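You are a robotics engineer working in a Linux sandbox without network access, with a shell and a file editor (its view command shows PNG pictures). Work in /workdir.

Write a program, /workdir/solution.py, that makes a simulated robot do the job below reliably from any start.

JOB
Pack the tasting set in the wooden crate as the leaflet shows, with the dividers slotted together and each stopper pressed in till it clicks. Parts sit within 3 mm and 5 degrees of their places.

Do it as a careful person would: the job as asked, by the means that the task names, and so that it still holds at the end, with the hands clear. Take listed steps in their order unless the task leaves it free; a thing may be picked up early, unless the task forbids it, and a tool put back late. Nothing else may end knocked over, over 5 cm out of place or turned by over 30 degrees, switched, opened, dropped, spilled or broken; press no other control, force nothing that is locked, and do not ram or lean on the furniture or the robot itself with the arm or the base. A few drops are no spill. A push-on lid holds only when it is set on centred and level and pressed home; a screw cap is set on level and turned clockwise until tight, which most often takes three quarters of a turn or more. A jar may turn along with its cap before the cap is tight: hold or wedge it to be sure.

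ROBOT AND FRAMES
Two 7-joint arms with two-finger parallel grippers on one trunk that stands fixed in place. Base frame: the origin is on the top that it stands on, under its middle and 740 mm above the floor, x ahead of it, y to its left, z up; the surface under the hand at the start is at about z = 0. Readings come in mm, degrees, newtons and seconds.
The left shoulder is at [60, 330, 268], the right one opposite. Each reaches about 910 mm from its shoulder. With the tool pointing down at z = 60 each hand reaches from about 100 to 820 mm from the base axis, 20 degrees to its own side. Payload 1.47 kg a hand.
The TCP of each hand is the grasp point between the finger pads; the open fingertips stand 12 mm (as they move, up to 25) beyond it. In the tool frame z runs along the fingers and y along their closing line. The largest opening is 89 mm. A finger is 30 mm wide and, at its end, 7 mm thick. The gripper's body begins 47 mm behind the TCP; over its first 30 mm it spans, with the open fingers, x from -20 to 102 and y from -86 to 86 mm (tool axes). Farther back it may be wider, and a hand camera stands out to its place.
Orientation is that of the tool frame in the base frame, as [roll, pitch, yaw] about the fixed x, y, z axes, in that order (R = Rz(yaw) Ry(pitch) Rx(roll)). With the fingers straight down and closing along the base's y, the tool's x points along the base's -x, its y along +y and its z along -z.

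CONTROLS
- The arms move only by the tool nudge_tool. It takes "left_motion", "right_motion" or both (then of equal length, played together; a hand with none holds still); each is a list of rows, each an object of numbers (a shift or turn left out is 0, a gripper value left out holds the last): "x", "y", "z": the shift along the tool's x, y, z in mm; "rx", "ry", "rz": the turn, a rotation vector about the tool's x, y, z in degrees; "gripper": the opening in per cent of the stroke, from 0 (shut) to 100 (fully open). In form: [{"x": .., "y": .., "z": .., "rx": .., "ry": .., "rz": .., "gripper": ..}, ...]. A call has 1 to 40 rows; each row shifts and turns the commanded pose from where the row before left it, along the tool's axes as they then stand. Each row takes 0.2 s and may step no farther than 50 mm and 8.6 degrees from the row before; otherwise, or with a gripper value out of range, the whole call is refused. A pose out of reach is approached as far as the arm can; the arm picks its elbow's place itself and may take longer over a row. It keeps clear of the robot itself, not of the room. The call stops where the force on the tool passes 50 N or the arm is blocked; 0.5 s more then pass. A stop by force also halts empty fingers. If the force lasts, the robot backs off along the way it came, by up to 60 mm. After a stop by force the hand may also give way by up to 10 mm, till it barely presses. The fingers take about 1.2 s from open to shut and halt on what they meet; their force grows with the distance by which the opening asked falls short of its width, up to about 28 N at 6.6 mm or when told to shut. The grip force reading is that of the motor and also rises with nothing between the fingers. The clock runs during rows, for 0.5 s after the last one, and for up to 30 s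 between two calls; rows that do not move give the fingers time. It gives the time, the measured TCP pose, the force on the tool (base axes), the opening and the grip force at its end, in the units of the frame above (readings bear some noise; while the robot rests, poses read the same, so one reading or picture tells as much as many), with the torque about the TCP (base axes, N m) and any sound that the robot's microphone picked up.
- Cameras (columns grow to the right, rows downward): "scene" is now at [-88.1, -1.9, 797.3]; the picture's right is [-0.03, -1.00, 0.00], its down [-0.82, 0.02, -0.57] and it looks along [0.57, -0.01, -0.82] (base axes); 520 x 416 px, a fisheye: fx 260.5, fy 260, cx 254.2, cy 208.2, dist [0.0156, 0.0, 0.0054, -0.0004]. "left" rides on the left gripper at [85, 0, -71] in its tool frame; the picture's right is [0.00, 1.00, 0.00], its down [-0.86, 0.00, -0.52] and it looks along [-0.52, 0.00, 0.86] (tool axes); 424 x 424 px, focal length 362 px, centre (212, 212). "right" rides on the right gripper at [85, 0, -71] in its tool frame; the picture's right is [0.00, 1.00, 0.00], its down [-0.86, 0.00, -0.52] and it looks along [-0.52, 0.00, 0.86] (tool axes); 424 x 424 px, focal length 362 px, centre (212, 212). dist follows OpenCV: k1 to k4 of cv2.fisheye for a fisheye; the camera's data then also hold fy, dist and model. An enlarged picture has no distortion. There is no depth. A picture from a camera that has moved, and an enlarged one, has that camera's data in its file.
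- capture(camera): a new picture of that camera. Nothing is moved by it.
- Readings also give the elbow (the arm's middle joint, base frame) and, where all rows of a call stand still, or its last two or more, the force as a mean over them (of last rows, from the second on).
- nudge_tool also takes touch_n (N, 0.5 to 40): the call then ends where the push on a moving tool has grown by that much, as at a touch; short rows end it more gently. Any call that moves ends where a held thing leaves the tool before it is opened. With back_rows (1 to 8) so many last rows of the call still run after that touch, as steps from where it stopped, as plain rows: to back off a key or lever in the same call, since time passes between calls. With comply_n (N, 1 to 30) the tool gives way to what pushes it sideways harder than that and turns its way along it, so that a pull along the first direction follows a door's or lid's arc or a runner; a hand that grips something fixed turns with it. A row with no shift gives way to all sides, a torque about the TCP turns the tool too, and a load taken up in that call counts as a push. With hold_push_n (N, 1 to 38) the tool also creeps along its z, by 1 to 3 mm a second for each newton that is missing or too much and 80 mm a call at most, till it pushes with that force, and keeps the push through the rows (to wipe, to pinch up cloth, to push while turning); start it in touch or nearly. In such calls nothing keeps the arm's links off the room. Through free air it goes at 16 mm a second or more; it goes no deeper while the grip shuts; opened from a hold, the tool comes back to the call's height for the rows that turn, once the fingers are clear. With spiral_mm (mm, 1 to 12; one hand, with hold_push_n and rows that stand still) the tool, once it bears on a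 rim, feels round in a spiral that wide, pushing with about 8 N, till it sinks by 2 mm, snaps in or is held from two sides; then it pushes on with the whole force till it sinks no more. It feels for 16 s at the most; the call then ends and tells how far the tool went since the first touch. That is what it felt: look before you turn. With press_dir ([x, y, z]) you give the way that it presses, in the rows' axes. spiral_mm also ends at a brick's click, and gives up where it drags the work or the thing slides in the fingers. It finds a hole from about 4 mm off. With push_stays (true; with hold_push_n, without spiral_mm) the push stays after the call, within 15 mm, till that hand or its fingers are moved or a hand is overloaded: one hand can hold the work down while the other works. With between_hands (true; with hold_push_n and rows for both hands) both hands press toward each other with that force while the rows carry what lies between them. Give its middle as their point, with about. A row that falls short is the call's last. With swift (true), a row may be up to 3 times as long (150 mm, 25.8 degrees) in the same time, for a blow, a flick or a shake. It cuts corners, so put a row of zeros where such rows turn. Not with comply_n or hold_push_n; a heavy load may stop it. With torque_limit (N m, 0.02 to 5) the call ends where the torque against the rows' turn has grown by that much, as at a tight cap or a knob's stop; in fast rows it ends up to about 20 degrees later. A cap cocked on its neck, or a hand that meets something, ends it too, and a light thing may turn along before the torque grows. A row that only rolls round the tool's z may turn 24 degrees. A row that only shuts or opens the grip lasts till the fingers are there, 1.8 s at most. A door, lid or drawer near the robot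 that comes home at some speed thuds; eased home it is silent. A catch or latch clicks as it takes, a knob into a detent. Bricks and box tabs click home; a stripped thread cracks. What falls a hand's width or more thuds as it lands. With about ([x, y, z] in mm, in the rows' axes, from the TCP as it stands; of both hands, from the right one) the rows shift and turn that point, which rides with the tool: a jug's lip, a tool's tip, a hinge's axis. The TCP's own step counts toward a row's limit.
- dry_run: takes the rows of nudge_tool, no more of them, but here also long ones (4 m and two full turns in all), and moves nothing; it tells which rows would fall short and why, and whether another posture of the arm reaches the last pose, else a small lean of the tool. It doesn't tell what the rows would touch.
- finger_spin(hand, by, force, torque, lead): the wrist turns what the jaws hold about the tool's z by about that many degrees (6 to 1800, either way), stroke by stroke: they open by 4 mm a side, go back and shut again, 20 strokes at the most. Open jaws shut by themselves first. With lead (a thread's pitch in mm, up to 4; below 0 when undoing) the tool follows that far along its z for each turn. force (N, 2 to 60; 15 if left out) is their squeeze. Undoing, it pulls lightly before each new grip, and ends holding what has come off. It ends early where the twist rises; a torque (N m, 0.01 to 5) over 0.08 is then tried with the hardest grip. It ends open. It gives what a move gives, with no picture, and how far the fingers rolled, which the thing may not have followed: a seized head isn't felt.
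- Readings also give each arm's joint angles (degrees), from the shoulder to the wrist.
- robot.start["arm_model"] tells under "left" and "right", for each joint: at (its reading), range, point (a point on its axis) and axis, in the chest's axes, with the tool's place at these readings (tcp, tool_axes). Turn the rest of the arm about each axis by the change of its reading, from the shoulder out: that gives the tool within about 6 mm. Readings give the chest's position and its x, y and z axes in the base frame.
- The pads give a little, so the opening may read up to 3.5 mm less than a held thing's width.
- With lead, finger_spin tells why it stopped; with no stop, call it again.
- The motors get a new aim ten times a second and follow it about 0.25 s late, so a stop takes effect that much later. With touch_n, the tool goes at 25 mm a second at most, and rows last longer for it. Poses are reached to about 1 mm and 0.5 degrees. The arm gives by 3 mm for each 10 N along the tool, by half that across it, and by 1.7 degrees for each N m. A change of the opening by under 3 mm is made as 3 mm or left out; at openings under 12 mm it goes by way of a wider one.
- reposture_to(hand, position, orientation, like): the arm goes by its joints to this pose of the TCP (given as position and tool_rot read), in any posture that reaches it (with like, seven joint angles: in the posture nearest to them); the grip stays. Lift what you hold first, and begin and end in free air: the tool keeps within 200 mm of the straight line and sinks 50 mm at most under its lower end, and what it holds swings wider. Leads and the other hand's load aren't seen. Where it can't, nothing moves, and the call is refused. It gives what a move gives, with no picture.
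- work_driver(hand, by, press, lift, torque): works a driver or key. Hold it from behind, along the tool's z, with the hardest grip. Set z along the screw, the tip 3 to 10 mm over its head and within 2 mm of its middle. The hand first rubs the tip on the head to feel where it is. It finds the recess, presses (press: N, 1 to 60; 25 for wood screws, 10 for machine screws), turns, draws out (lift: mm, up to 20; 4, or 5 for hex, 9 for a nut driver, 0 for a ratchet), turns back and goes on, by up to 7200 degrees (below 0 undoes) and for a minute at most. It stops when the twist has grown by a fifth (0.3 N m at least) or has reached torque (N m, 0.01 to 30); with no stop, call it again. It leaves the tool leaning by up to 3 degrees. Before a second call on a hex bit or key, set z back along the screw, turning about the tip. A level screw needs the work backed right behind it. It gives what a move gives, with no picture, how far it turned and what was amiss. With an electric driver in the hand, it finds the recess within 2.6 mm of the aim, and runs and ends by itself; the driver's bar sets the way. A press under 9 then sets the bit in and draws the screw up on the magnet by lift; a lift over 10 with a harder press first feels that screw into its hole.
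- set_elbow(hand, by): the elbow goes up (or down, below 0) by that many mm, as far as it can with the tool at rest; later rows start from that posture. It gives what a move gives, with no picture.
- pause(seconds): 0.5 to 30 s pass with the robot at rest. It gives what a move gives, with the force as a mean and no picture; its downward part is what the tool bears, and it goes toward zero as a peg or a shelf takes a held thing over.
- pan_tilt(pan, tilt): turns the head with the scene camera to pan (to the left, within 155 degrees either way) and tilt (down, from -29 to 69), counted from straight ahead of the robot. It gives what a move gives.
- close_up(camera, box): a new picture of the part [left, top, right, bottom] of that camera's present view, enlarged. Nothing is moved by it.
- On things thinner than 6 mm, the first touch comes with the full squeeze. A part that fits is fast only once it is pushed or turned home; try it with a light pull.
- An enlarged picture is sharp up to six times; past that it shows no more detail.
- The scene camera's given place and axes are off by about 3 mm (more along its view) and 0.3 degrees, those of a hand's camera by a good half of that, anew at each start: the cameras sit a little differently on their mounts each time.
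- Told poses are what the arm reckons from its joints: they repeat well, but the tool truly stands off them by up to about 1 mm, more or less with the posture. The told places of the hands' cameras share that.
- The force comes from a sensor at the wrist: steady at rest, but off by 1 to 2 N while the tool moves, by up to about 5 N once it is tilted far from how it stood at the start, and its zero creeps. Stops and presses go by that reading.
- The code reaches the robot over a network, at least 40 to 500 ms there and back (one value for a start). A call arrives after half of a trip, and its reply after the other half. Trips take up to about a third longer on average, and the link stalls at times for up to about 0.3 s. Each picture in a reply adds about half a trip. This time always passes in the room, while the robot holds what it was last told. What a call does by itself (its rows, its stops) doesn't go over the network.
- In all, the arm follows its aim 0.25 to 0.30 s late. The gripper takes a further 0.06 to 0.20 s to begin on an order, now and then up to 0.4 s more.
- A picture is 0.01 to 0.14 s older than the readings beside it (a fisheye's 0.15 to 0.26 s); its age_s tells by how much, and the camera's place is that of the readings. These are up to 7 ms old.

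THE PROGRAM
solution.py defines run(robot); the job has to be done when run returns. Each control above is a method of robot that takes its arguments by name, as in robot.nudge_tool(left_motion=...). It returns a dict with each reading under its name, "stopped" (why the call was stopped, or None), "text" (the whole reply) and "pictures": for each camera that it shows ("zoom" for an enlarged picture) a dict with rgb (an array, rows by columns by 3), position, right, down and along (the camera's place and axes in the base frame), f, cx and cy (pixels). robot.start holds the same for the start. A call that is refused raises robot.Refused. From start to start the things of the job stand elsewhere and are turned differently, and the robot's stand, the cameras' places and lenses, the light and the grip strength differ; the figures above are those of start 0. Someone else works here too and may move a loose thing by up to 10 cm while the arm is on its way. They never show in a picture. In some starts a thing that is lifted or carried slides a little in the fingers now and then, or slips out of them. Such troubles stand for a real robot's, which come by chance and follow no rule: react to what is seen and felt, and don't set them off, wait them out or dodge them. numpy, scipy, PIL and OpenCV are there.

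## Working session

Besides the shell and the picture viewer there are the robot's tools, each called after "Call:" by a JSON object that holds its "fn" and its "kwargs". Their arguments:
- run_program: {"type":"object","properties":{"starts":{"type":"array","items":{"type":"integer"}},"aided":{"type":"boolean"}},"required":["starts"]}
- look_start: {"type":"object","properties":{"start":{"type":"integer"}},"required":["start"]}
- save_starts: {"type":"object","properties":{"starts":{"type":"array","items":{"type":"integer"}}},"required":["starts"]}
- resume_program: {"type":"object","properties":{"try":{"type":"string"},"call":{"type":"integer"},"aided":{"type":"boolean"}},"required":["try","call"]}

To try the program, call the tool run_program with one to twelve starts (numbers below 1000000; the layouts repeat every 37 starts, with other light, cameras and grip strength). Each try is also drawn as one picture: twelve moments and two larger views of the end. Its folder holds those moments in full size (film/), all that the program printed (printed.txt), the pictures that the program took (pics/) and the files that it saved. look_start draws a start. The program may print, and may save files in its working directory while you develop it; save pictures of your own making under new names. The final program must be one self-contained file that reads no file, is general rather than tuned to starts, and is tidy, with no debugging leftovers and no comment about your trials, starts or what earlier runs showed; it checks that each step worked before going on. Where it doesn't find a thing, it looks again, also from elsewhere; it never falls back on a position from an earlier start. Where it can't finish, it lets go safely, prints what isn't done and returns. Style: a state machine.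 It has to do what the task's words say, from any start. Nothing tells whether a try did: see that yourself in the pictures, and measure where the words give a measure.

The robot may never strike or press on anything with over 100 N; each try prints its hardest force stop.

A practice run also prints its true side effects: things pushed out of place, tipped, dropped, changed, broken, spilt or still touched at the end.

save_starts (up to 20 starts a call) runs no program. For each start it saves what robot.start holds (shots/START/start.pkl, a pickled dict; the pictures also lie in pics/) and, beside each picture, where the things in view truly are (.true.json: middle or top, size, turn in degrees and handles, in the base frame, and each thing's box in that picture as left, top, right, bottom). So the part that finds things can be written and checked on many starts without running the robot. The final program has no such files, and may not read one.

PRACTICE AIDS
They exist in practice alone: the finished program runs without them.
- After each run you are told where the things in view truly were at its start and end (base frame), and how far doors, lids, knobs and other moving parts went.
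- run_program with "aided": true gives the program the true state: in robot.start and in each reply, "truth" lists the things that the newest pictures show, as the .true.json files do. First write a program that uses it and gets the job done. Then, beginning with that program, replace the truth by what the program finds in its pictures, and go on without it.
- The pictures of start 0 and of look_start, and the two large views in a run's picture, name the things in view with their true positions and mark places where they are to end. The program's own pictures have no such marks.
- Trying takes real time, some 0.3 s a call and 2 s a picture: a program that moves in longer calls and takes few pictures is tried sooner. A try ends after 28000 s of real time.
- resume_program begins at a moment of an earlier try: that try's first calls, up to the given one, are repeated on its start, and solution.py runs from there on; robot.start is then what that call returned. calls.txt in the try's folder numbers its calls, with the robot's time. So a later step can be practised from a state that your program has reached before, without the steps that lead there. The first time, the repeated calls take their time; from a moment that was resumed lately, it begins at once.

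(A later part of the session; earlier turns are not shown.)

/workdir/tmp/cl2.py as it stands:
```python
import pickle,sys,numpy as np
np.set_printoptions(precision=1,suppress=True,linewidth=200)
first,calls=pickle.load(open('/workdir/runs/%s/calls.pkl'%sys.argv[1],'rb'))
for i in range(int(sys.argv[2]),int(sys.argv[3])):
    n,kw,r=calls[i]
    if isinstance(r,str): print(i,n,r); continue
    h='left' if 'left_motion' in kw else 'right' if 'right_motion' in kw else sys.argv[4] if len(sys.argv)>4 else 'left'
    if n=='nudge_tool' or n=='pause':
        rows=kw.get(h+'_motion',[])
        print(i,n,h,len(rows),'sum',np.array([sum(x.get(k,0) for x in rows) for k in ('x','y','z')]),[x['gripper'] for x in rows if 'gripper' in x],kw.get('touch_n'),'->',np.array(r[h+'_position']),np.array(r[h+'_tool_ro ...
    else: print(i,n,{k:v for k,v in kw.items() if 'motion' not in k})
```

Call:
{"fn": "run_program", "kwargs": {"starts": [185,187,188,189,190,194,195,196], "aided": true}}

```text
start 185: the program ran to its end; ended at 1530 s after 1039 calls; force stops 0; side effects: shot orange broken; picture: runs/040_start185/film.png
truly, at the start (base frame, mm): wooden crate middle [315.0, 130.0, 35.0], turned -90.0 degrees; long divider middle [355.0, 398.0, 32.0], turned -90.0 degrees; long divider middle [395.0, 398.0, 32.0], turned -90.0 degrees; short divider middle [235.0, 390.0, 32.0], turned -90.0 degrees; short divider middle [275.0, 390.0, 32.0], turned -90.0 degrees; short divider middle [315.0, 390.0, 32.0], turned -90.0 degrees; blue bottle middle [309.0, -264.0, 57.0], turned 121.0 degrees; blue shot glass middle [180.0, -100.0, 39.0], turned -58.0 degrees; blue shot glass middle [272.0, -108.0, 39.0], turned -18.0 degrees; blue shot glass middle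 [363.0, -172.0, 39.0], turned -92.0 degrees; green bottle middle [383.0, -264.0, 57.0], turned -152.0 degrees; green shot glass middle [77.0, -59.0, 30.0], turned 83.0 degrees; green shot glass middle [314.0, -35.0, 39.0], turned 107.0 degrees; green shot glass middle [394.0, -106.0, 39.0], turned 90.0 degrees; orange bottle middle [232.0, -249.0, 57.0], turned -92.0 degrees; orange shot glass middle [394.0, -42.0, 39.0], turned 90.0 degrees
truly, at the end (base frame, mm): wooden crate middle [316.0, 131.0, 35.0], turned -90.0 degrees; long divider middle [344.0, 130.0, 38.0], turned -90.0 degrees; long divider middle [287.0, 130.0, 38.0], turned -90.0 degrees; short divider middle [316.0, 187.0, 38.0], turned -180.0 degrees; short divider middle [316.0, 130.0, 38.0], turned -180.0 degrees; short divider middle [316.0, 72.0, 38.0], turned -180.0 degrees; blue bottle middle [373.0, 217.0, 63.0], turned 121.0 degrees; blue shot glass middle [373.0, 101.0, 45.0], turned -58.0 degrees; blue shot glass middle [373.0, 160.0, 45.0], turned -18.0 degrees; blue shot glass middle [373.0, 45.0, 45.0], turned -46.0 degrees; green bottle middle [317.0, 217.0, 63.0], turned -153.0 degrees; green shot glass middle [316.0, 45.0, 45.0], turned 89.0 degrees; green shot glass middle [315.0, 159.0, 45.0], turned 152.0 degrees; green shot glass middle [315.0, 101.0, 45.0], turned 90.0 degrees; orange bottle middle [259.0, 216.0, 63.0], turned -92.0 degrees; orange shot glass middle [258.0, 158.0, 45.0], turned 59.0 degrees
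Trouble in state take: stopped in row 5 (right hand): the held thing left the tool; the commanded pose is now the measured one
Trouble in state take: the fingers didn't get hold of the orange glass
Trouble in state carry: the orange glass can't be put there as it is held
Trouble in state survey: no way leads there
Trouble in state survey: no way leads there
Trouble in state survey: no way leads there
Trouble in state survey: no way leads there
Trouble in state survey: no way leads there
Trouble in state survey: no way leads there
Trouble in state survey: no way leads there
Trouble in state survey: no way leads there
The hand could not be cleared: no way leads there
Not done: orange glass not packed
calls 1039 clock 1529.5 cpu 116

start 187: the program ran to its end; ended at 2226 s after 1281 calls; force stops 0; side effects: none; picture: runs/040_start187/film.png
truly, at the start (base frame, mm): wooden crate middle [315.0, 30.0, 35.0], turned -90.0 degrees; long divider middle [355.0, 298.0, 32.0], turned -90.0 degrees; long divider middle [395.0, 298.0, 32.0], turned -90.0 degrees; short divider middle [235.0, 290.0, 32.0], turned -90.0 degrees; short divider middle [275.0, 290.0, 32.0], turned -90.0 degrees; short divider middle [315.0, 290.0, 32.0], turned -90.0 degrees; blue bottle middle [291.0, -308.0, 57.0], turned -136.0 degrees; blue shot glass middle [220.0, -142.0, 39.0], turned 90.0 degrees; blue shot glass middle [504.0, -337.0, 20.0], turned -116.0 degrees; blue shot glass middle [394.0, -270.0, 39.0], turned 90.0 degrees; green bottle middle [394.0, -334.0, 57.0], turned 90.0 degrees; green shot glass middle [163.0, -207.0, 39.0], turned 4.0 degrees; green shot glass middle [283.0, -136.0, 39.0], turned 23.0 degrees; green shot glass middle [394.0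, -206.0, 39.0], turned 90.0 degrees; orange bottle middle [189.0, -345.0, 57.0], turned -116.0 degrees; orange shot glass middle [394.0, -142.0, 39.0], turned 90.0 degrees
truly, at the end (base frame, mm): wooden crate middle [316.0, 31.0, 35.0], turned -90.0 degrees; long divider middle [345.0, 31.0, 38.0], turned -90.0 degrees; long divider middle [288.0, 31.0, 38.0], turned -90.0 degrees; short divider middle [317.0, 87.0, 38.0], turned -180.0 degrees; short divider middle [317.0, 30.0, 38.0], turned 0.0 degrees; short divider middle [316.0, -26.0, 38.0], turned -180.0 degrees; blue bottle middle [374.0, 118.0, 63.0], turned -133.0 degrees; blue shot glass middle [373.0, 57.0, 45.0], turned 169.0 degrees; blue shot glass middle [515.0, -311.0, 30.0], turned 176.0 degrees; blue shot glass middle [373.0, 1.0, 45.0], turned 100.0 degrees; green bottle middle [317.0, 117.0, 63.0], turned 90.0 degrees; green shot glass middle [316.0, -55.0, 45.0], turned 4.0 degrees; green shot glass middle [317.0, 58.0, 45.0], turned 53.0 degrees; green shot glass middle [316.0, 2.0, 45.0], turned 88.0 degrees; orange bottle middle [259.0, 116.0, 63.0], turned 49.0 degrees; orange shot glass middle [259.0, 58.0, 45.0], turned 166.0 degrees
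Trouble in state take: stopped in row 5 (left hand): the held thing left the tool; the commanded pose is now the measured one
Trouble in state take: the fingers didn't get hold of the green glass
Trouble in state take: stopped in row 5 (right hand): the held thing left the tool; the commanded pose is now the measured one
Not done: blue glass not packed
calls 1281 clock 2225.5 cpu 226

start 188: the program ran to its end; ended at 1722 s after 1092 calls; force stops 0; side effects: none; picture: runs/040_start188/film.png
truly, at the start (base frame, mm): wooden crate middle [365.0, 30.0, 35.0], turned -90.0 degrees; long divider middle [405.0, 298.0, 32.0], turned -90.0 degrees; long divider middle [445.0, 298.0, 32.0], turned -90.0 degrees; short divider middle [285.0, 290.0, 32.0], turned -90.0 degrees; short divider middle [325.0, 290.0, 32.0], turned -90.0 degrees; short divider middle [365.0, 290.0, 32.0], turned -90.0 degrees; blue bottle middle [357.0, -334.0, 57.0], turned 90.0 degrees; blue shot glass middle [135.0, -164.0, 30.0], turned -175.0 degrees; blue shot glass middle [357.0, -206.0, 39.0], turned 90.0 degrees; blue shot glass middle [418.0, -340.0, 39.0], turned -174.0 degrees; green bottle middle [496.0, -338.0, 57.0], turned 46.0 degrees; green shot glass middle [164.0, -211.0, 20.0], turned 96.0 degrees; green shot glass middle [357.0, -142.0, 39.0], turned 90.0 degrees; green shot glass middle [562.0, -257.0, 20.0], turned -72.0 degrees; orange bottle middle [290.0, -359.0, 57.0], turned 109.0 degrees; orange shot glass middle [445.0, -166.0, 39.0], turned -112.0 degrees
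truly, at the end (base frame, mm): wooden crate middle [366.0, 31.0, 35.0], turned -90.0 degrees; long divider middle [394.0, 31.0, 38.0], turned -90.0 degrees; long divider middle [337.0, 31.0, 38.0], turned -90.0 degrees; short divider middle [365.0, 88.0, 38.0], turned 180.0 degrees; short divider middle [366.0, 31.0, 38.0], turned 180.0 degrees; short divider middle [365.0, -25.0, 38.0], turned 180.0 degrees; blue bottle middle [424.0, 116.0, 63.0], turned 91.0 degrees; blue shot glass middle [423.0, 2.0, 45.0], turned -176.0 degrees; blue shot glass middle [422.0, 59.0, 45.0], turned 90.0 degrees; blue shot glass middle [423.0, -55.0, 45.0], turned -175.0 degrees; green bottle middle [365.0, 117.0, 63.0], turned 47.0 degrees; green shot glass middle [365.0, 2.0, 45.0], turned 94.0 degrees; green shot glass middle [364.0, 60.0, 45.0], turned 75.0 degrees; green shot glass middle [366.0, -54.0, 45.0], turned -150.0 degrees; orange bottle middle [309.0, 117.0, 63.0], turned 110.0 degrees; orange shot glass middle [309.0, 61.0, 45.0], turned -97.0 degrees
The tasting set is packed.
calls 1092 clock 1722.3 cpu 82

start 189: the program ran to its end; ended at 1652 s after 1083 calls; force stops 0; side effects: none; picture: runs/040_start189/film.png
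truly, at the start (base frame, mm): wooden crate middle [365.0, -20.0, 35.0], turned -90.0 degrees; long divider middle [405.0, 248.0, 32.0], turned -90.0 degrees; long divider middle [445.0, 248.0, 32.0], turned -90.0 degrees; short divider middle [285.0, 240.0, 32.0], turned -90.0 degrees; short divider middle [325.0, 240.0, 32.0], turned -90.0 degrees; short divider middle [365.0, 240.0, 32.0], turned -90.0 degrees; blue bottle middle [368.0, -408.0, 57.0], turned -53.0 degrees; blue shot glass middle [208.0, -333.0, 39.0], turned -87.0 degrees; blue shot glass middle [357.0, -256.0, 39.0], turned 90.0 degrees; blue shot glass middle [444.0, -320.0, 39.0], turned 90.0 degrees; green bottle middle [484.0, -378.0, 57.0], turned 175.0 degrees; green shot glass middle [259.0, -215.0, 39.0], turned -72.0 degrees; green shot glass middle [333.0, -186.0, 39.0], turned 112.0 degrees; green shot glass middle [444.0, -256.0, 39.0], turned 90.0 degrees; orange shot glass middle [444.0, -192.0, 39.0], turned 90.0 degrees; orange shot glass middle [155.0, -221.0, 30.0], turned 46.0 degrees
truly, at the end (base frame, mm): wooden crate middle [366.0, -20.0, 35.0], turned -90.0 degrees; long divider middle [395.0, -20.0, 38.0], turned -90.0 degrees; long divider middle [338.0, -21.0, 38.0], turned -90.0 degrees; short divider middle [366.0, 37.0, 38.0], turned 0.0 degrees; short divider middle [367.0, -21.0, 38.0], turned 180.0 degrees; short divider middle [367.0, -77.0, 38.0], turned 180.0 degrees; blue bottle middle [424.0, 65.0, 63.0], turned -53.0 degrees; blue shot glass middle [424.0, -105.0, 45.0], turned -87.0 degrees; blue shot glass middle [424.0, 8.0, 45.0], turned 16.0 degrees; blue shot glass middle [424.0, -49.0, 45.0], turned 90.0 degrees; green bottle middle [368.0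, 66.0, 63.0], turned 175.0 degrees; green shot glass middle [367.0, -48.0, 45.0], turned -67.0 degrees; green shot glass middle [366.0, 7.0, 45.0], turned 113.0 degrees; green shot glass middle [367.0, -105.0, 45.0], turned 75.0 degrees; orange bottle middle [311.0, 66.0, 63.0], turned -149.0 degrees; orange shot glass middle [310.0, 8.0, 45.0], turned 135.0 degrees
Trouble in state take: the fingers didn't get hold of the orange glass
The tasting set is packed.
calls 1083 clock 1651.6 cpu 96

start 190: the program ran to its end; ended at 2278 s after 1477 calls; force stops 0; side effects: none; picture: runs/040_start190/film.png
truly, at the start (base frame, mm): wooden crate middle [365.0, 130.0, 35.0], turned -90.0 degrees; long divider middle [405.0, 398.0, 32.0], turned -90.0 degrees; long divider middle [445.0, 398.0, 32.0], turned -90.0 degrees; short divider middle [285.0, 390.0, 32.0], turned -90.0 degrees; short divider middle [325.0, 390.0, 32.0], turned -90.0 degrees; short divider middle [365.0, 390.0, 32.0], turned -90.0 degrees; blue bottle middle [357.0, -234.0, 57.0], turned 90.0 degrees; blue shot glass middle [270.0, -42.0, 39.0], turned 90.0 degrees; blue shot glass middle [357.0, -106.0, 39.0], turned 90.0 degrees; blue shot glass middle [444.0, -170.0, 39.0], turned 90.0 degrees; green bottle middle [570.0, -252.0, 22.0], turned 87.0 degrees; green shot glass middle [110.0, -215.0, 30.0], turned -9.0 degrees; green shot glass middle [357.0, -42.0, 39.0], turned 90.0 degrees; green shot glass middle [444.0, -106.0, 39.0], turned 90.0 degrees; orange bottle middle [294.0, -187.0, 57.0], turned -67.0 degrees; orange shot glass middle [444.0, -42.0, 39.0], turned 90.0 degrees
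truly, at the end (base frame, mm): wooden crate middle [368.0, 134.0, 35.0], turned -90.0 degrees; long divider middle [397.0, 134.0, 38.0], turned -90.0 degrees; long divider middle [340.0, 134.0, 38.0], turned -90.0 degrees; short divider middle [369.0, 191.0, 38.0], turned 180.0 degrees; short divider middle [369.0, 134.0, 38.0], turned 180.0 degrees; short divider middle [369.0, 77.0, 38.0], turned 180.0 degrees; blue bottle middle [426.0, 220.0, 63.0], turned 90.0 degrees; blue shot glass middle [426.0, 161.0, 45.0], turned 90.0 degrees; blue shot glass middle [426.0, 105.0, 45.0], turned 135.0 degrees; blue shot glass middle [426.0, 48.0, 45.0], turned 105.0 degrees; green bottle middle [373.0, 224.0, 63.0], turned 14.0 degrees; green shot glass middle [368.0, 48.0, 45.0], turned 20.0 degrees; green shot glass middle [369.0, 163.0, 45.0], turned 90.0 degrees; green shot glass middle [369.0, 105.0, 45.0], turned 45.0 degrees; orange bottle middle [312.0, 221.0, 63.0], turned -68.0 degrees; orange shot glass middle [311.0, 163.0, 45.0], turned 90.0 degrees
Trouble in state centre: the fingers didn't get hold of the green bottle
Trouble in state centre: the fingers didn't get hold of the green bottle
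Trouble in state centre: the fingers didn't get hold of the green bottle
Not done: green bottle not centred, stopper of the green bottle not clicked in
calls 1477 clock 2278.1 cpu 98

start 194: the program ran to its end; ended at 2015 s after 1141 calls; force stops 0; side effects: none; picture: runs/040_start194/film.png
truly, at the start (base frame, mm): wooden crate middle [365.0, 80.0, 35.0], turned -90.0 degrees; long divider middle [405.0, 348.0, 32.0], turned -90.0 degrees; long divider middle [445.0, 348.0, 32.0], turned -90.0 degrees; short divider middle [285.0, 340.0, 32.0], turned -90.0 degrees; short divider middle [325.0, 340.0, 32.0], turned -90.0 degrees; short divider middle [365.0, 340.0, 32.0], turned -90.0 degrees; blue bottle middle [567.0, -270.0, 22.0], turned -85.0 degrees; blue shot glass middle [253.0, -218.0, 39.0], turned 5.0 degrees; blue shot glass middle [357.0, -156.0, 39.0], turned 90.0 degrees; blue shot glass middle [444.0, -220.0, 39.0], turned 90.0 degrees; green bottle middle [406.0, -303.0, 57.0], turned 148.0 degrees; green shot glass middle [144.0, -103.0, 30.0], turned -117.0 degrees; green shot glass middle [357.0, -92.0, 39.0], turned 90.0 degrees; green shot glass middle [444.0, -156.0, 39.0], turned 90.0 degrees; orange bottle middle [216.0, -302.0, 57.0], turned -60.0 degrees; orange shot glass middle [470.0, -77.0, 39.0], turned -3.0 degrees
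truly, at the end (base frame, mm): wooden crate middle [365.0, 81.0, 35.0], turned -90.0 degrees; long divider middle [393.0, 80.0, 38.0], turned -90.0 degrees; long divider middle [336.0, 80.0, 38.0], turned -90.0 degrees; short divider middle [365.0, 137.0, 38.0], turned 180.0 degrees; short divider middle [365.0, 80.0, 38.0], turned 180.0 degrees; short divider middle [365.0, 23.0, 38.0], turned 180.0 degrees; blue bottle middle [422.0, 166.0, 63.0], turned -140.0 degrees; blue shot glass middle [422.0, -6.0, 45.0], turned 50.0 degrees; blue shot glass middle [423.0, 109.0, 45.0], turned 91.0 degrees; blue shot glass middle [423.0, 51.0, 45.0], turned 90.0 degrees; green bottle middle [365.0, 167.0, 63.0], turned 148.0 degrees; green shot glass middle [364.0, -4.0, 45.0], turned -86.0 degrees; green shot glass middle [365.0, 108.0, 45.0], turned 137.0 degrees; green shot glass middle [365.0, 51.0, 45.0], turned 76.0 degrees; orange bottle middle [308.0, 167.0, 63.0], turned -59.0 degrees; orange shot glass middle [308.0, 109.0, 45.0], turned -3.0 degrees
Trouble in state take: the stopper isn't seen where it was
Trouble in state take: the fingers didn't get hold of the green glass
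Trouble in state carry: stopped in row 11 (right hand): the held thing left the tool; the commanded pose is now the measured one
The tasting set is packed.
calls 1141 clock 2014.5 cpu 82

start 195: the program ran to its end; ended at 1806 s after 1066 calls; force stops 0; side effects: none; picture: runs/040_start195/film.png
truly, at the start (base frame, mm): wooden crate middle [315.0, 80.0, 35.0], turned -90.0 degrees; long divider middle [355.0, 348.0, 32.0], turned -90.0 degrees; long divider middle [395.0, 348.0, 32.0], turned -90.0 degrees; short divider middle [235.0, 340.0, 32.0], turned -90.0 degrees; short divider middle [275.0, 340.0, 32.0], turned -90.0 degrees; short divider middle [315.0, 340.0, 32.0], turned -90.0 degrees; blue bottle middle [327.0, -394.0, 27.0], turned -176.0 degrees; blue shot glass middle [83.0, -116.0, 30.0], turned -94.0 degrees; blue shot glass middle [307.0, -156.0, 39.0], turned 90.0 degrees; blue shot glass middle [518.0, -299.0, 20.0], turned -76.0 degrees; green bottle middle [394.0, -284.0, 57.0], turned 90.0 degrees; green shot glass middle [184.0, -101.0, 39.0], turned 178.0 degrees; green shot glass middle [307.0, -92.0, 39.0], turned 90.0 degrees; green shot glass middle [394.0, -156.0, 39.0], turned 90.0 degrees; orange bottle middle [220.0, -284.0, 57.0], turned 90.0 degrees; orange shot glass middle [394.0, -92.0, 39.0], turned 90.0 degrees
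truly, at the end (base frame, mm): wooden crate middle [316.0, 81.0, 35.0], turned -90.0 degrees; long divider middle [345.0, 81.0, 38.0], turned -90.0 degrees; long divider middle [288.0, 81.0, 38.0], turned -90.0 degrees; short divider middle [316.0, 139.0, 38.0], turned -180.0 degrees; short divider middle [316.0, 82.0, 38.0], turned -180.0 degrees; short divider middle [316.0, 25.0, 38.0], turned 180.0 degrees; blue bottle middle [373.0, 167.0, 63.0], turned -3.0 degrees; blue shot glass middle [371.0, 53.0, 45.0], turned 11.0 degrees; blue shot glass middle [374.0, 109.0, 45.0], turned 135.0 degrees; blue shot glass middle [374.0, -5.0, 45.0], turned 64.0 degrees; green bottle middle [316.0, 168.0, 63.0], turned 90.0 degrees; green shot glass middle [316.0, 53.0, 45.0], turned -137.0 degrees; green shot glass middle [316.0, 110.0, 45.0], turned 120.0 degrees; green shot glass middle [316.0, -4.0, 45.0], turned 121.0 degrees; orange bottle middle [259.0, 168.0, 63.0], turned 90.0 degrees; orange shot glass middle [258.0, 110.0, 45.0], turned 76.0 degrees
Trouble in state take: the fingers met something on their way to the green glass
The tasting set is packed.
calls 1066 clock 1806.2 cpu 72

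start 196: the program ran to its end; ended at 2057 s after 1233 calls; force stops 0; side effects: none; picture: runs/040_start196/film.png
truly, at the start (base frame, mm): wooden crate middle [365.0, 30.0, 35.0], turned -90.0 degrees; long divider middle [405.0, 298.0, 32.0], turned -90.0 degrees; long divider middle [445.0, 298.0, 32.0], turned -90.0 degrees; short divider middle [285.0, 290.0, 32.0], turned -90.0 degrees; short divider middle [325.0, 290.0, 32.0], turned -90.0 degrees; short divider middle [365.0, 290.0, 32.0], turned -90.0 degrees; blue bottle middle [374.0, -443.0, 25.0], turned 11.0 degrees; blue shot glass middle [178.0, -163.0, 30.0], turned 145.0 degrees; blue shot glass middle [357.0, -206.0, 39.0], turned 90.0 degrees; blue shot glass middle [556.0, -272.0, 20.0], turned -91.0 degrees; green bottle middle [441.0, -366.0, 57.0], turned 173.0 degrees; green shot glass middle [207.0, -327.0, 39.0], turned 179.0 degrees; green shot glass middle [332.0, -136.0, 39.0], turned -168.0 degrees; green shot glass middle [444.0, -206.0, 39.0], turned 90.0 degrees; orange bottle middle [298.0, -447.0, 26.0], turned -176.0 degrees; orange shot glass middle [421.0, -137.0, 39.0], turned 153.0 degrees
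truly, at the end (base frame, mm): wooden crate middle [365.0, 31.0, 35.0], turned -90.0 degrees; long divider middle [393.0, 30.0, 38.0], turned -90.0 degrees; long divider middle [336.0, 30.0, 38.0], turned -90.0 degrees; short divider middle [365.0, 87.0, 38.0], turned 180.0 degrees; short divider middle [365.0, 30.0, 38.0], turned 180.0 degrees; short divider middle [365.0, -27.0, 38.0], turned 180.0 degrees; blue bottle middle [423.0, 117.0, 63.0], turned 31.0 degrees; blue shot glass middle [422.0, 2.0, 45.0], turned 160.0 degrees; blue shot glass middle [422.0, 58.0, 45.0], turned 90.0 degrees; blue shot glass middle [422.0, -55.0, 45.0], turned 42.0 degrees; green bottle middle [365.0, 117.0, 63.0], turned 174.0 degrees; green shot glass middle [366.0, -55.0, 45.0], turned -150.0 degrees; green shot glass middle [366.0, 58.0, 45.0], turned -164.0 degrees; green shot glass middle [364.0, 2.0, 45.0], turned -179.0 degrees; orange bottle middle [308.0, 116.0, 63.0], turned -149.0 degrees; orange shot glass middle [308.0, 59.0, 45.0], turned 153.0 degrees
Trouble in state take: the orange bottle isn't seen where it was
Trouble in state take: the fingers didn't get hold of the green glass
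The tasting set is packed.
calls 1233 clock 2056.8 cpu 99
```

```bash
cd /workdir; L=$(grep -n "didn't get hold" runs/040_start185/log.txt | head -1 | cut -d: -f1); tail -n +$((L-8)) runs/040_start185/log.txt | grep -v -E "REPOST|drift|  mat|crate " | cut -c1-230 | head -60
```

```text
777/1149 STATE take_stock cpu 45
777/1149   identify 8 views; unseen [] 
      orange glass [ 303.2 -166.8   39. ] ax [0.0, 0.0, 1.0] q0.57 err [  45.2 -324.8   -6. ] tilt 0
777/1149 STATE choose cpu 45
777/1149   plan orange glass [ 303.2 -166.8   39. ] ax [0.0, 0.0, 1.0] right b0 w44 c0/4/9 lean 0/0 way [0. 0. 1.] to orange glass [258.1 101.   46. ] ax [0.0, 0.0, 1.0]
777/1149 STATE take cpu 46
783/1158   fit track orange glass [ 303.9 -165.8   39. ] ax [0.0, 0.0, 1.0] moved [0.7 1.  0. ] 0deg q0.63 err [  45.9 -323.8   -6. ] tilt 0
787/1166   gap 0.0
788/1168 TROUBLE take the fingers didn't get hold of the orange glass
788/1168 STATE recover cpu 46
793/1174 STATE survey cpu 46
832/1236 STATE take_stock cpu 50
832/1236   identify 8 views; unseen [] 
      orange glass [ 223.9 -106.9   39. ] ax [0.0, 0.0, 1.0] q0.55 err [ -34.1 -264.9   -6. ] tilt 0
832/1236 STATE choose cpu 51
832/1236   plan orange glass [ 223.9 -106.9   39. ] ax [0.0, 0.0, 1.0] right b0 w44 c0/5/9 lean 0/0 way [0. 0. 1.] to orange glass [258.1 101.   46. ] ax [0.0, 0.0, 1.0]
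832/1236 STATE take cpu 51
837/1244   fit track orange glass [ 224.1 -106.1   39. ] ax [0.0, 0.0, 1.0] moved [0.1 0.7 0. ] 0deg q0.64 err [ -33.9 -264.1   -6. ] tilt 0
840/1251   gap 43.5
843/1254 STATE carry cpu 52
851/1261 STATE seat_solid cpu 52
855/1269   lower -0.1 xy [-0.6  0.4] F [0.4, 0.3, -0.2]
860/1273   offset orange glass [ 0.2 -0.3] q0.48 err [ -0.  -57.2   0. ] tilt 0
860/1273 STATE choose cpu 52
860/1273   plan green glass [ 77.  -59.7  30. ] ax [0.0, 0.0, 1.0] right b0 w44 c0/6/4 lean 0/0 way [0. 0. 1.] to green glass [315.6  44.4  46. ] ax [0.0, 0.0, 1.0]
860/1273 STATE take cpu 52
867/1282   fit track green glass [ 76.8 -58.7  30. ] ax [0.0, 0.0, 1.0] moved [-0.2  1.   0. ] 0deg q0.60 err [-0.2  0.3  0. ] tilt 0
872/1291   gap 42.9
876/1294 STATE carry cpu 52
882/1301 STATE seat_solid cpu 53
888/1311   lower 0.1 xy [-0.3  0.8] F [0.4, 0.8, -0.3]
895/1317   offset green glass [-0.4 -0.2] q0.55 err [-0.9 -0.1  0. ] tilt 0
895/1317 STATE choose cpu 53
895/1317   plan blue glass [ 363.1 -171.9   39. ] ax [0.0, 0.0, 1.0] right b0 w44 c0/0/9 lean 0/0 way [0. 0. 1.] to blue glass [372.3  44.8  46. ] ax [0.0, 0.0, 1.0]
895/1317 STATE take cpu 53
900/1321   fit track blue glass [ 362.8 -171.5   39. ] ax [0.0, 0.0, 1.0] moved [-0.3  0.4  0. ] 0deg q0.61 err [-0.2  0.5  0. ] tilt 0
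904/1329   gap 41.9
909/1334 STATE carry cpu 53
917/1340 STATE seat_solid cpu 54
921/1348   lower -0.1 xy [0.5 0.5] F [0.4, 0.7, -0.1]
927/1353   offset blue glass [-0.6 -0.4] q0.60 err [-0.8  0.3  0. ] tilt 0
927/1353 STATE choose cpu 54
927/1353   plan orange glass [  23.1 -165.7   30. ] ax [0.0, 0.0, 1.0] left b0 w44 c0/10/10 lean 0/0 way [0. 0. 1.] to orange glass [258.6  44.   46. ] ax [0.0, 0.0, 1.0]
927/1353 STATE take cpu 56
932/1367   NO ROUTE [-130.2  750.1  329.7] [  23.1 -165.7  141.2]
932/1367   NO ROUTE [-130.2  750.1  329.7] [  23.1 -165.7  141.2]
934/1369   NO ROUTE [-130.2  750.1  329.8] [  23.1 -165.7  141.2]
934/1369   NO ROUTE [-130.2  750.1  329.8] [  23.1 -165.7  141.2]
934/1369   NO WAY [  23.1 -165.7  141.2]
934/1369 STATE choose cpu 58
934/1369   plan orange glass [  23.1 -165.7   30. ] ax [0.0, 0.0, 1.0] right b-30 w44 c1/10/7 lean 30/30 way [0. 0. 1.] to orange glass [ 470. -325.   31.] ax [0.0, 0.0, 1.0]
934/1369 STATE take cpu 62
945/1390   fit track orange glass [  22.7 -165.1   30. ] ax [0.0, 0.0, 1.0] moved [-0.4  0.6  0. ] 0deg q0.54 err [-235.3 -323.1  -15. ] tilt 0
949/1398   gap 43.5
953/1402 STATE carry cpu 62
953/1402   NO ROUTE [  15.2 -160.8  139.4] [ 462.9 -321.   139.9]
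953/1402   NO ROUTE [  15.2 -160.8  139.4] [ 462.9 -321.   139.9]
956/1404 REFUSED reposture_to it found no way there; nothing moved
956/1404   NO ROUTE [  14.8 -160.4  289. ] [ 462.9 -321.   139.9]
956/1404   NO ROUTE [  14.8 -160.4  289. ] [ 462.9 -321.   139.9]
```

```bash
cd /workdir && awk -F/ '($1+0>=953 && $1+0<=1039)' runs/040_start185/log.txt | cut -c1-200 | awk '{k=$0; sub(/^[0-9]+\/[0-9]+/,"",k); if(k!=p) print; p=k}' | head -64; python3 tmp/cl2.py 040_start185 949 1012 right | cut -c1-150 | grep -v dry_run | head -50
```

```text
953/1402 STATE carry cpu 62
953/1402   NO ROUTE [  15.2 -160.8  139.4] [ 462.9 -321.   139.9]
956/1404 REFUSED reposture_to it found no way there; nothing moved
956/1404   NO ROUTE [  14.8 -160.4  289. ] [ 462.9 -321.   139.9]
956/1404   NO WAY [ 462.9 -321.   139.9]
956/1404 STATE carry cpu 63
956/1404   NO ROUTE [  14.8 -160.4  289. ] [ 472.1 -332.8  139.9]
959/1410   REPOSTURE right
959/1410   NO ROUTE [  35.8 -328.8  389.1] [ 472.1 -332.8  139.9]
959/1410   NO WAY [ 472.1 -332.8  139.9]
959/1410 STATE carry cpu 64
959/1410   NO ROUTE [  35.8 -328.8  389.1] [ 475.8 -330.7  139.9]
960/1412    ['heard: crash, thud']
961/1413   REPOSTURE right
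961/1413   NO ROUTE [  36.1 -329.1  388.8] [ 475.8 -330.7  139.9]
961/1413   NO WAY [ 475.8 -330.7  139.9]
961/1413 STATE carry cpu 65
961/1413   NO ROUTE [  36.1 -329.1  388.8] [ 467.9 -332.9  139.9]
963/1416   REPOSTURE right
963/1416   NO ROUTE [  35.8 -329.   388.8] [ 467.9 -332.9  139.9]
963/1416   NO WAY [ 467.9 -332.9  139.9]
963/1416 STATE carry cpu 66
963/1416   NO ROUTE [  35.8 -329.   388.8] [ 477.9 -327.1  139.9]
965/1418   REPOSTURE right
965/1418   NO ROUTE [  35.8 -329.   388.8] [ 477.9 -327.1  139.9]
965/1418   NO WAY [ 477.9 -327.1  139.9]
965/1418 STATE carry cpu 67
965/1418   NO ROUTE [  35.8 -329.   388.8] [ 465.9 -318.   139.9]
967/1421   REPOSTURE right
967/1421   NO ROUTE [  35.8 -329.   388.8] [ 465.9 -318.   139.9]
967/1421   NO WAY [ 465.9 -318.   139.9]
967/1421 STATE carry cpu 69
967/1421   NO ROUTE [  35.8 -329.   388.8] [ 477.8 -322.9  139.9]
969/1424   REPOSTURE right
969/1424   NO ROUTE [  35.8 -329.   388.8] [ 477.8 -322.9  139.9]
969/1424   NO WAY [ 477.8 -322.9  139.9]
969/1424 STATE carry cpu 70
969/1424   NO ROUTE [  35.8 -329.   388.8] [ 475.7 -319.2  139.9]
971/1427   REPOSTURE right
971/1427   NO ROUTE [  35.8 -329.   388.8] [ 475.7 -319.2  139.9]
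971/1427   NO WAY [ 475.7 -319.2  139.9]
971/1427 STATE carry cpu 71
971/1427   NO ROUTE [  35.8 -329.   388.8] [ 469.9 -316.9  139.9]
973/1429   REPOSTURE right
973/1429   NO ROUTE [  35.8 -329.   388.8] [ 469.9 -316.9  139.9]
973/1429   NO WAY [ 469.9 -316.9  139.9]
973/1429 STATE carry cpu 72
973/1429   NO ROUTE [  35.8 -329.   388.8] [ 464.3 -330.8  139.9]
975/1432   REPOSTURE right
975/1432   NO ROUTE [  35.8 -329.   388.8] [ 464.3 -330.8  139.9]
975/1432   NO WAY [ 464.3 -330.8  139.9]
975/1432 STATE carry cpu 73
975/1432   NO ROUTE [  35.8 -329.   388.8] [ 472.1 -332.8  139.9]
977/1435   REPOSTURE right
977/1435   NO ROUTE [  35.8 -329.   388.8] [ 472.1 -332.8  139.9]
977/1435   NO WAY [ 472.1 -332.8  139.9]
977/1435 STATE carry cpu 74
977/1435   NO ROUTE [  35.8 -329.   388.8] [ 475.8 -330.7  139.9]
979/1438   REPOSTURE right
979/1438   NO ROUTE [  35.8 -329.   388.8] [ 475.8 -330.7  139.9]
979/1438   NO WAY [ 475.8 -330.7  139.9]
979/1438 STATE carry cpu 75
979/1438   NO ROUTE [  35.8 -329.   388.8] [ 467.9 -332.9  139.9]
981/1441   REPOSTURE right
949 nudge_tool right 5 sum [-34.9   0.  -60.7] [] None -> [  15.2 -161.9  138.6] [180.   29.9 150.3] F [ 1.3  0.9 -1.1] gap 43.5 27.3 
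950 nudge_tool right 2 sum [ 0.4  0.9 -0.2] [] None -> [  15.2 -160.7  139.4] [180.   29.9 150.3] F [ 1.3  1.  -1.2] gap 43.5 27.2 
951 pause right 0 sum [0 0 0] [] None -> [  15.2 -160.8  139.4] [180.   29.9 150.3] F [ 1.2  0.8 -1. ] gap 43.5 27.1 
952 capture {'camera': 'right'}
954 nudge_tool right 5 sum [ -75.3    0.  -130.9] [] None -> [  14.8 -160.4  289. ] [180.   29.9 150.4] F [ 1.4  0.9 -1. ] gap 43.2 25.8 
955 reposture_to it found no way there; nothing moved
957 nudge_tool right 2 sum [-0.5  0.  -0.9] [] None -> [  14.7 -160.6  290.8] [180.   29.8 150.3] F [ 1.4  0.9 -1. ] gap 43.2 26.0 
958 reposture_to {'hand': 'right', 'position': [14.799999999257246, -160.39999999921204, 290.00000000069247], 'like': [119.42575081975646, -38.9752685
959 nudge_tool right 1 sum [0 0 0] [] None -> [  35.4 -329.   389.1] [178.9  29.8 -96.1] F [-2.6  1.1  0.2] gap 0.0 22.7 
960 reposture_to {'hand': 'right', 'position': [35.80000000089614, -328.80000000036296, 389.09999999954186], 'like': [-106.58405683116807, -62.6084954
961 nudge_tool right 1 sum [0 0 0] [] None -> [  35.8 -329.   388.8] [178.8  29.9 -95.7] F [-2.3  1.3  0.3] gap 0.0 22.8 
962 reposture_to {'hand': 'right', 'position': [36.10000000088238, -329.1000000003401, 388.7999999995342], 'like': [-106.19261192127442, -62.608997141
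963 nudge_tool right 1 sum [0 0 0] [] None -> [  35.8 -329.   388.8] [178.8  29.9 -95.7] F [-2.4  1.3  0.3] gap 0.0 22.7 
964 reposture_to {'hand': 'right', 'position': [35.80000000089057, -329.0000000003571, 388.7999999995433], 'like': [-106.46060521738134, -62.614489016
965 nudge_tool right 1 sum [0 0 0] [] None -> [  35.8 -329.   388.8] [178.8  29.9 -95.7] F [-2.5  1.3  0.2] gap 0.0 22.8 
966 reposture_to {'hand': 'right', 'position': [35.80000000089057, -329.0000000003571, 388.7999999995433], 'like': [-106.46060521738134, -62.614489016
967 nudge_tool right 1 sum [0 0 0] [] None -> [  35.8 -329.   388.8] [178.8  29.9 -95.7] F [-2.3  1.2  0.3] gap 0.0 23.3 
968 reposture_to {'hand': 'right', 'position': [35.80000000089057, -329.0000000003571, 388.7999999995433], 'like': [-106.46060521738134, -62.614489016
969 nudge_tool right 1 sum [0 0 0] [] None -> [  35.8 -329.   388.8] [178.8  29.9 -95.7] F [-2.4  1.2  0.3] gap 0.0 23.2 
970 reposture_to {'hand': 'right', 'position': [35.80000000089057, -329.0000000003571, 388.7999999995433], 'like': [-106.46060521738134, -62.614489016
971 nudge_tool right 1 sum [0 0 0] [] None -> [  35.8 -329.   388.8] [178.8  29.9 -95.7] F [-2.4  1.2  0.2] gap 0.0 22.7 
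972 reposture_to {'hand': 'right', 'position': [35.80000000089057, -329.0000000003571, 388.7999999995433], 'like': [-106.46060521738134, -62.614489016
973 nudge_tool right 1 sum [0 0 0] [] None -> [  35.8 -329.   388.8] [178.8  29.9 -95.7] F [-2.3  1.2  0.3] gap 0.0 22.4 
974 reposture_to {'hand': 'right', 'position': [35.80000000089057, -329.0000000003571, 388.7999999995433], 'like': [-106.46060521738134, -62.614489016
975 nudge_tool right 1 sum [0 0 0] [] None -> [  35.8 -329.   388.8] [178.8  29.9 -95.7] F [-2.2  1.2  0.3] gap 0.0 23.2 
976 reposture_to {'hand': 'right', 'position': [35.80000000089057, -329.0000000003571, 388.7999999995433], 'like': [-106.46060521738134, -62.614489016
977 nudge_tool right 1 sum [0 0 0] [] None -> [  35.8 -329.   388.8] [178.8  29.9 -95.7] F [-2.4  1.2  0.3] gap 0.0 22.7 
978 reposture_to {'hand': 'right', 'position': [35.80000000089057, -329.0000000003571, 388.7999999995433], 'like': [-106.46060521738134, -62.614489016
979 nudge_tool right 1 sum [0 0 0] [] None -> [  35.8 -329.   388.8] [178.8  29.9 -95.7] F [-2.3  1.2  0.3] gap 0.0 22.9 
980 reposture_to {'hand': 'right', 'position': [35.80000000089057, -329.0000000003571, 388.7999999995433], 'like': [-106.46060521738134, -62.614489016
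981 nudge_tool right 1 sum [0 0 0] [] None -> [  35.8 -329.   388.8] [178.8  29.9 -95.7] F [-2.4  1.2  0.2] gap 0.0 23.0 
982 reposture_to {'hand': 'right', 'position': [35.80000000089057, -329.0000000003571, 388.7999999995433], 'like': [-106.46060521738134, -62.614489016
983 nudge_tool right 1 sum [0 0 0] [] None -> [  35.8 -329.   388.8] [178.8  29.9 -95.7] F [-2.5  1.2  0.3] gap 0.0 22.6 
984 reposture_to {'hand': 'right', 'position': [35.80000000089057, -329.0000000003571, 388.7999999995433], 'like': [-106.46060521738134, -62.614489016
985 nudge_tool right 1 sum [0 0 0] [] None -> [  35.8 -329.   388.8] [178.8  29.9 -95.7] F [-2.3  1.3  0.3] gap 0.0 23.0 
986 reposture_to {'hand': 'right', 'position': [35.80000000089057, -329.0000000003571, 388.7999999995433], 'like': [-106.46060521738134, -62.614489016
987 nudge_tool right 1 sum [0 0 0] [] None -> [  35.8 -329.   388.8] [178.8  29.9 -95.7] F [-2.3  1.2  0.2] gap 0.0 22.6 
988 reposture_to {'hand': 'right', 'position': [35.80000000089057, -329.0000000003571, 388.7999999995433], 'like': [-106.46060521738134, -62.614489016
989 nudge_tool right 1 sum [0 0 0] [] None -> [  35.8 -329.   388.8] [178.8  29.9 -95.7] F [-2.3  1.1  0.1] gap 0.0 22.6 
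990 reposture_to {'hand': 'right', 'position': [35.80000000089057, -329.0000000003571, 388.7999999995433], 'like': [-106.46060521738134, -62.614489016
991 nudge_tool right 1 sum [0 0 0] [] None -> [  35.8 -329.   388.8] [178.8  29.9 -95.7] F [-2.5  1.1  0.2] gap 0.0 22.7 
992 reposture_to {'hand': 'right', 'position': [35.80000000089057, -329.0000000003571, 388.7999999995433], 'like': [-106.46060521738134, -62.614489016
993 nudge_tool right 1 sum [0 0 0] [] None -> [  35.8 -329.   388.8] [178.8  29.9 -95.7] F [-2.3  1.2  0.2] gap 0.0 22.6 
994 reposture_to {'hand': 'right', 'position': [35.80000000089057, -329.0000000003571, 388.7999999995433], 'like': [-106.46060521738134, -62.614489016
995 pause right 0 sum [0 0 0] [] None -> [  35.8 -329.   388.8] [178.8  29.9 -95.7] F [-2.2  1.4  0.3] gap 0.0 22.6 
996 nudge_tool right 1 sum [0 0 0] [] None -> [  35.8 -329.   388.8] [178.8  29.9 -95.7] F [-2.3  1.3  0.2] gap 0.0 23.0 
997 reposture_to {'hand': 'right', 'position': [35.80000000089057, -329.0000000003571, 388.7999999995433], 'like': [-106.46060521738134, -62.614489016
998 nudge_tool right 1 sum [0 0 0] [] None -> [  35.8 -329.   388.8] [178.8  29.9 -95.7] F [-2.4  1.3  0.2] gap 0.0 22.7 
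999 reposture_to {'hand': 'right', 'position': [35.80000000089057, -329.0000000003571, 388.7999999995433], 'like': [-106.46060521738134, -62.614489016
1000 pause right 0 sum [0 0 0] [] None -> [  35.8 -329.   388.8] [178.8  29.9 -95.7] F [-2.2  1.1  0.1] gap 0.0 22.8 
```

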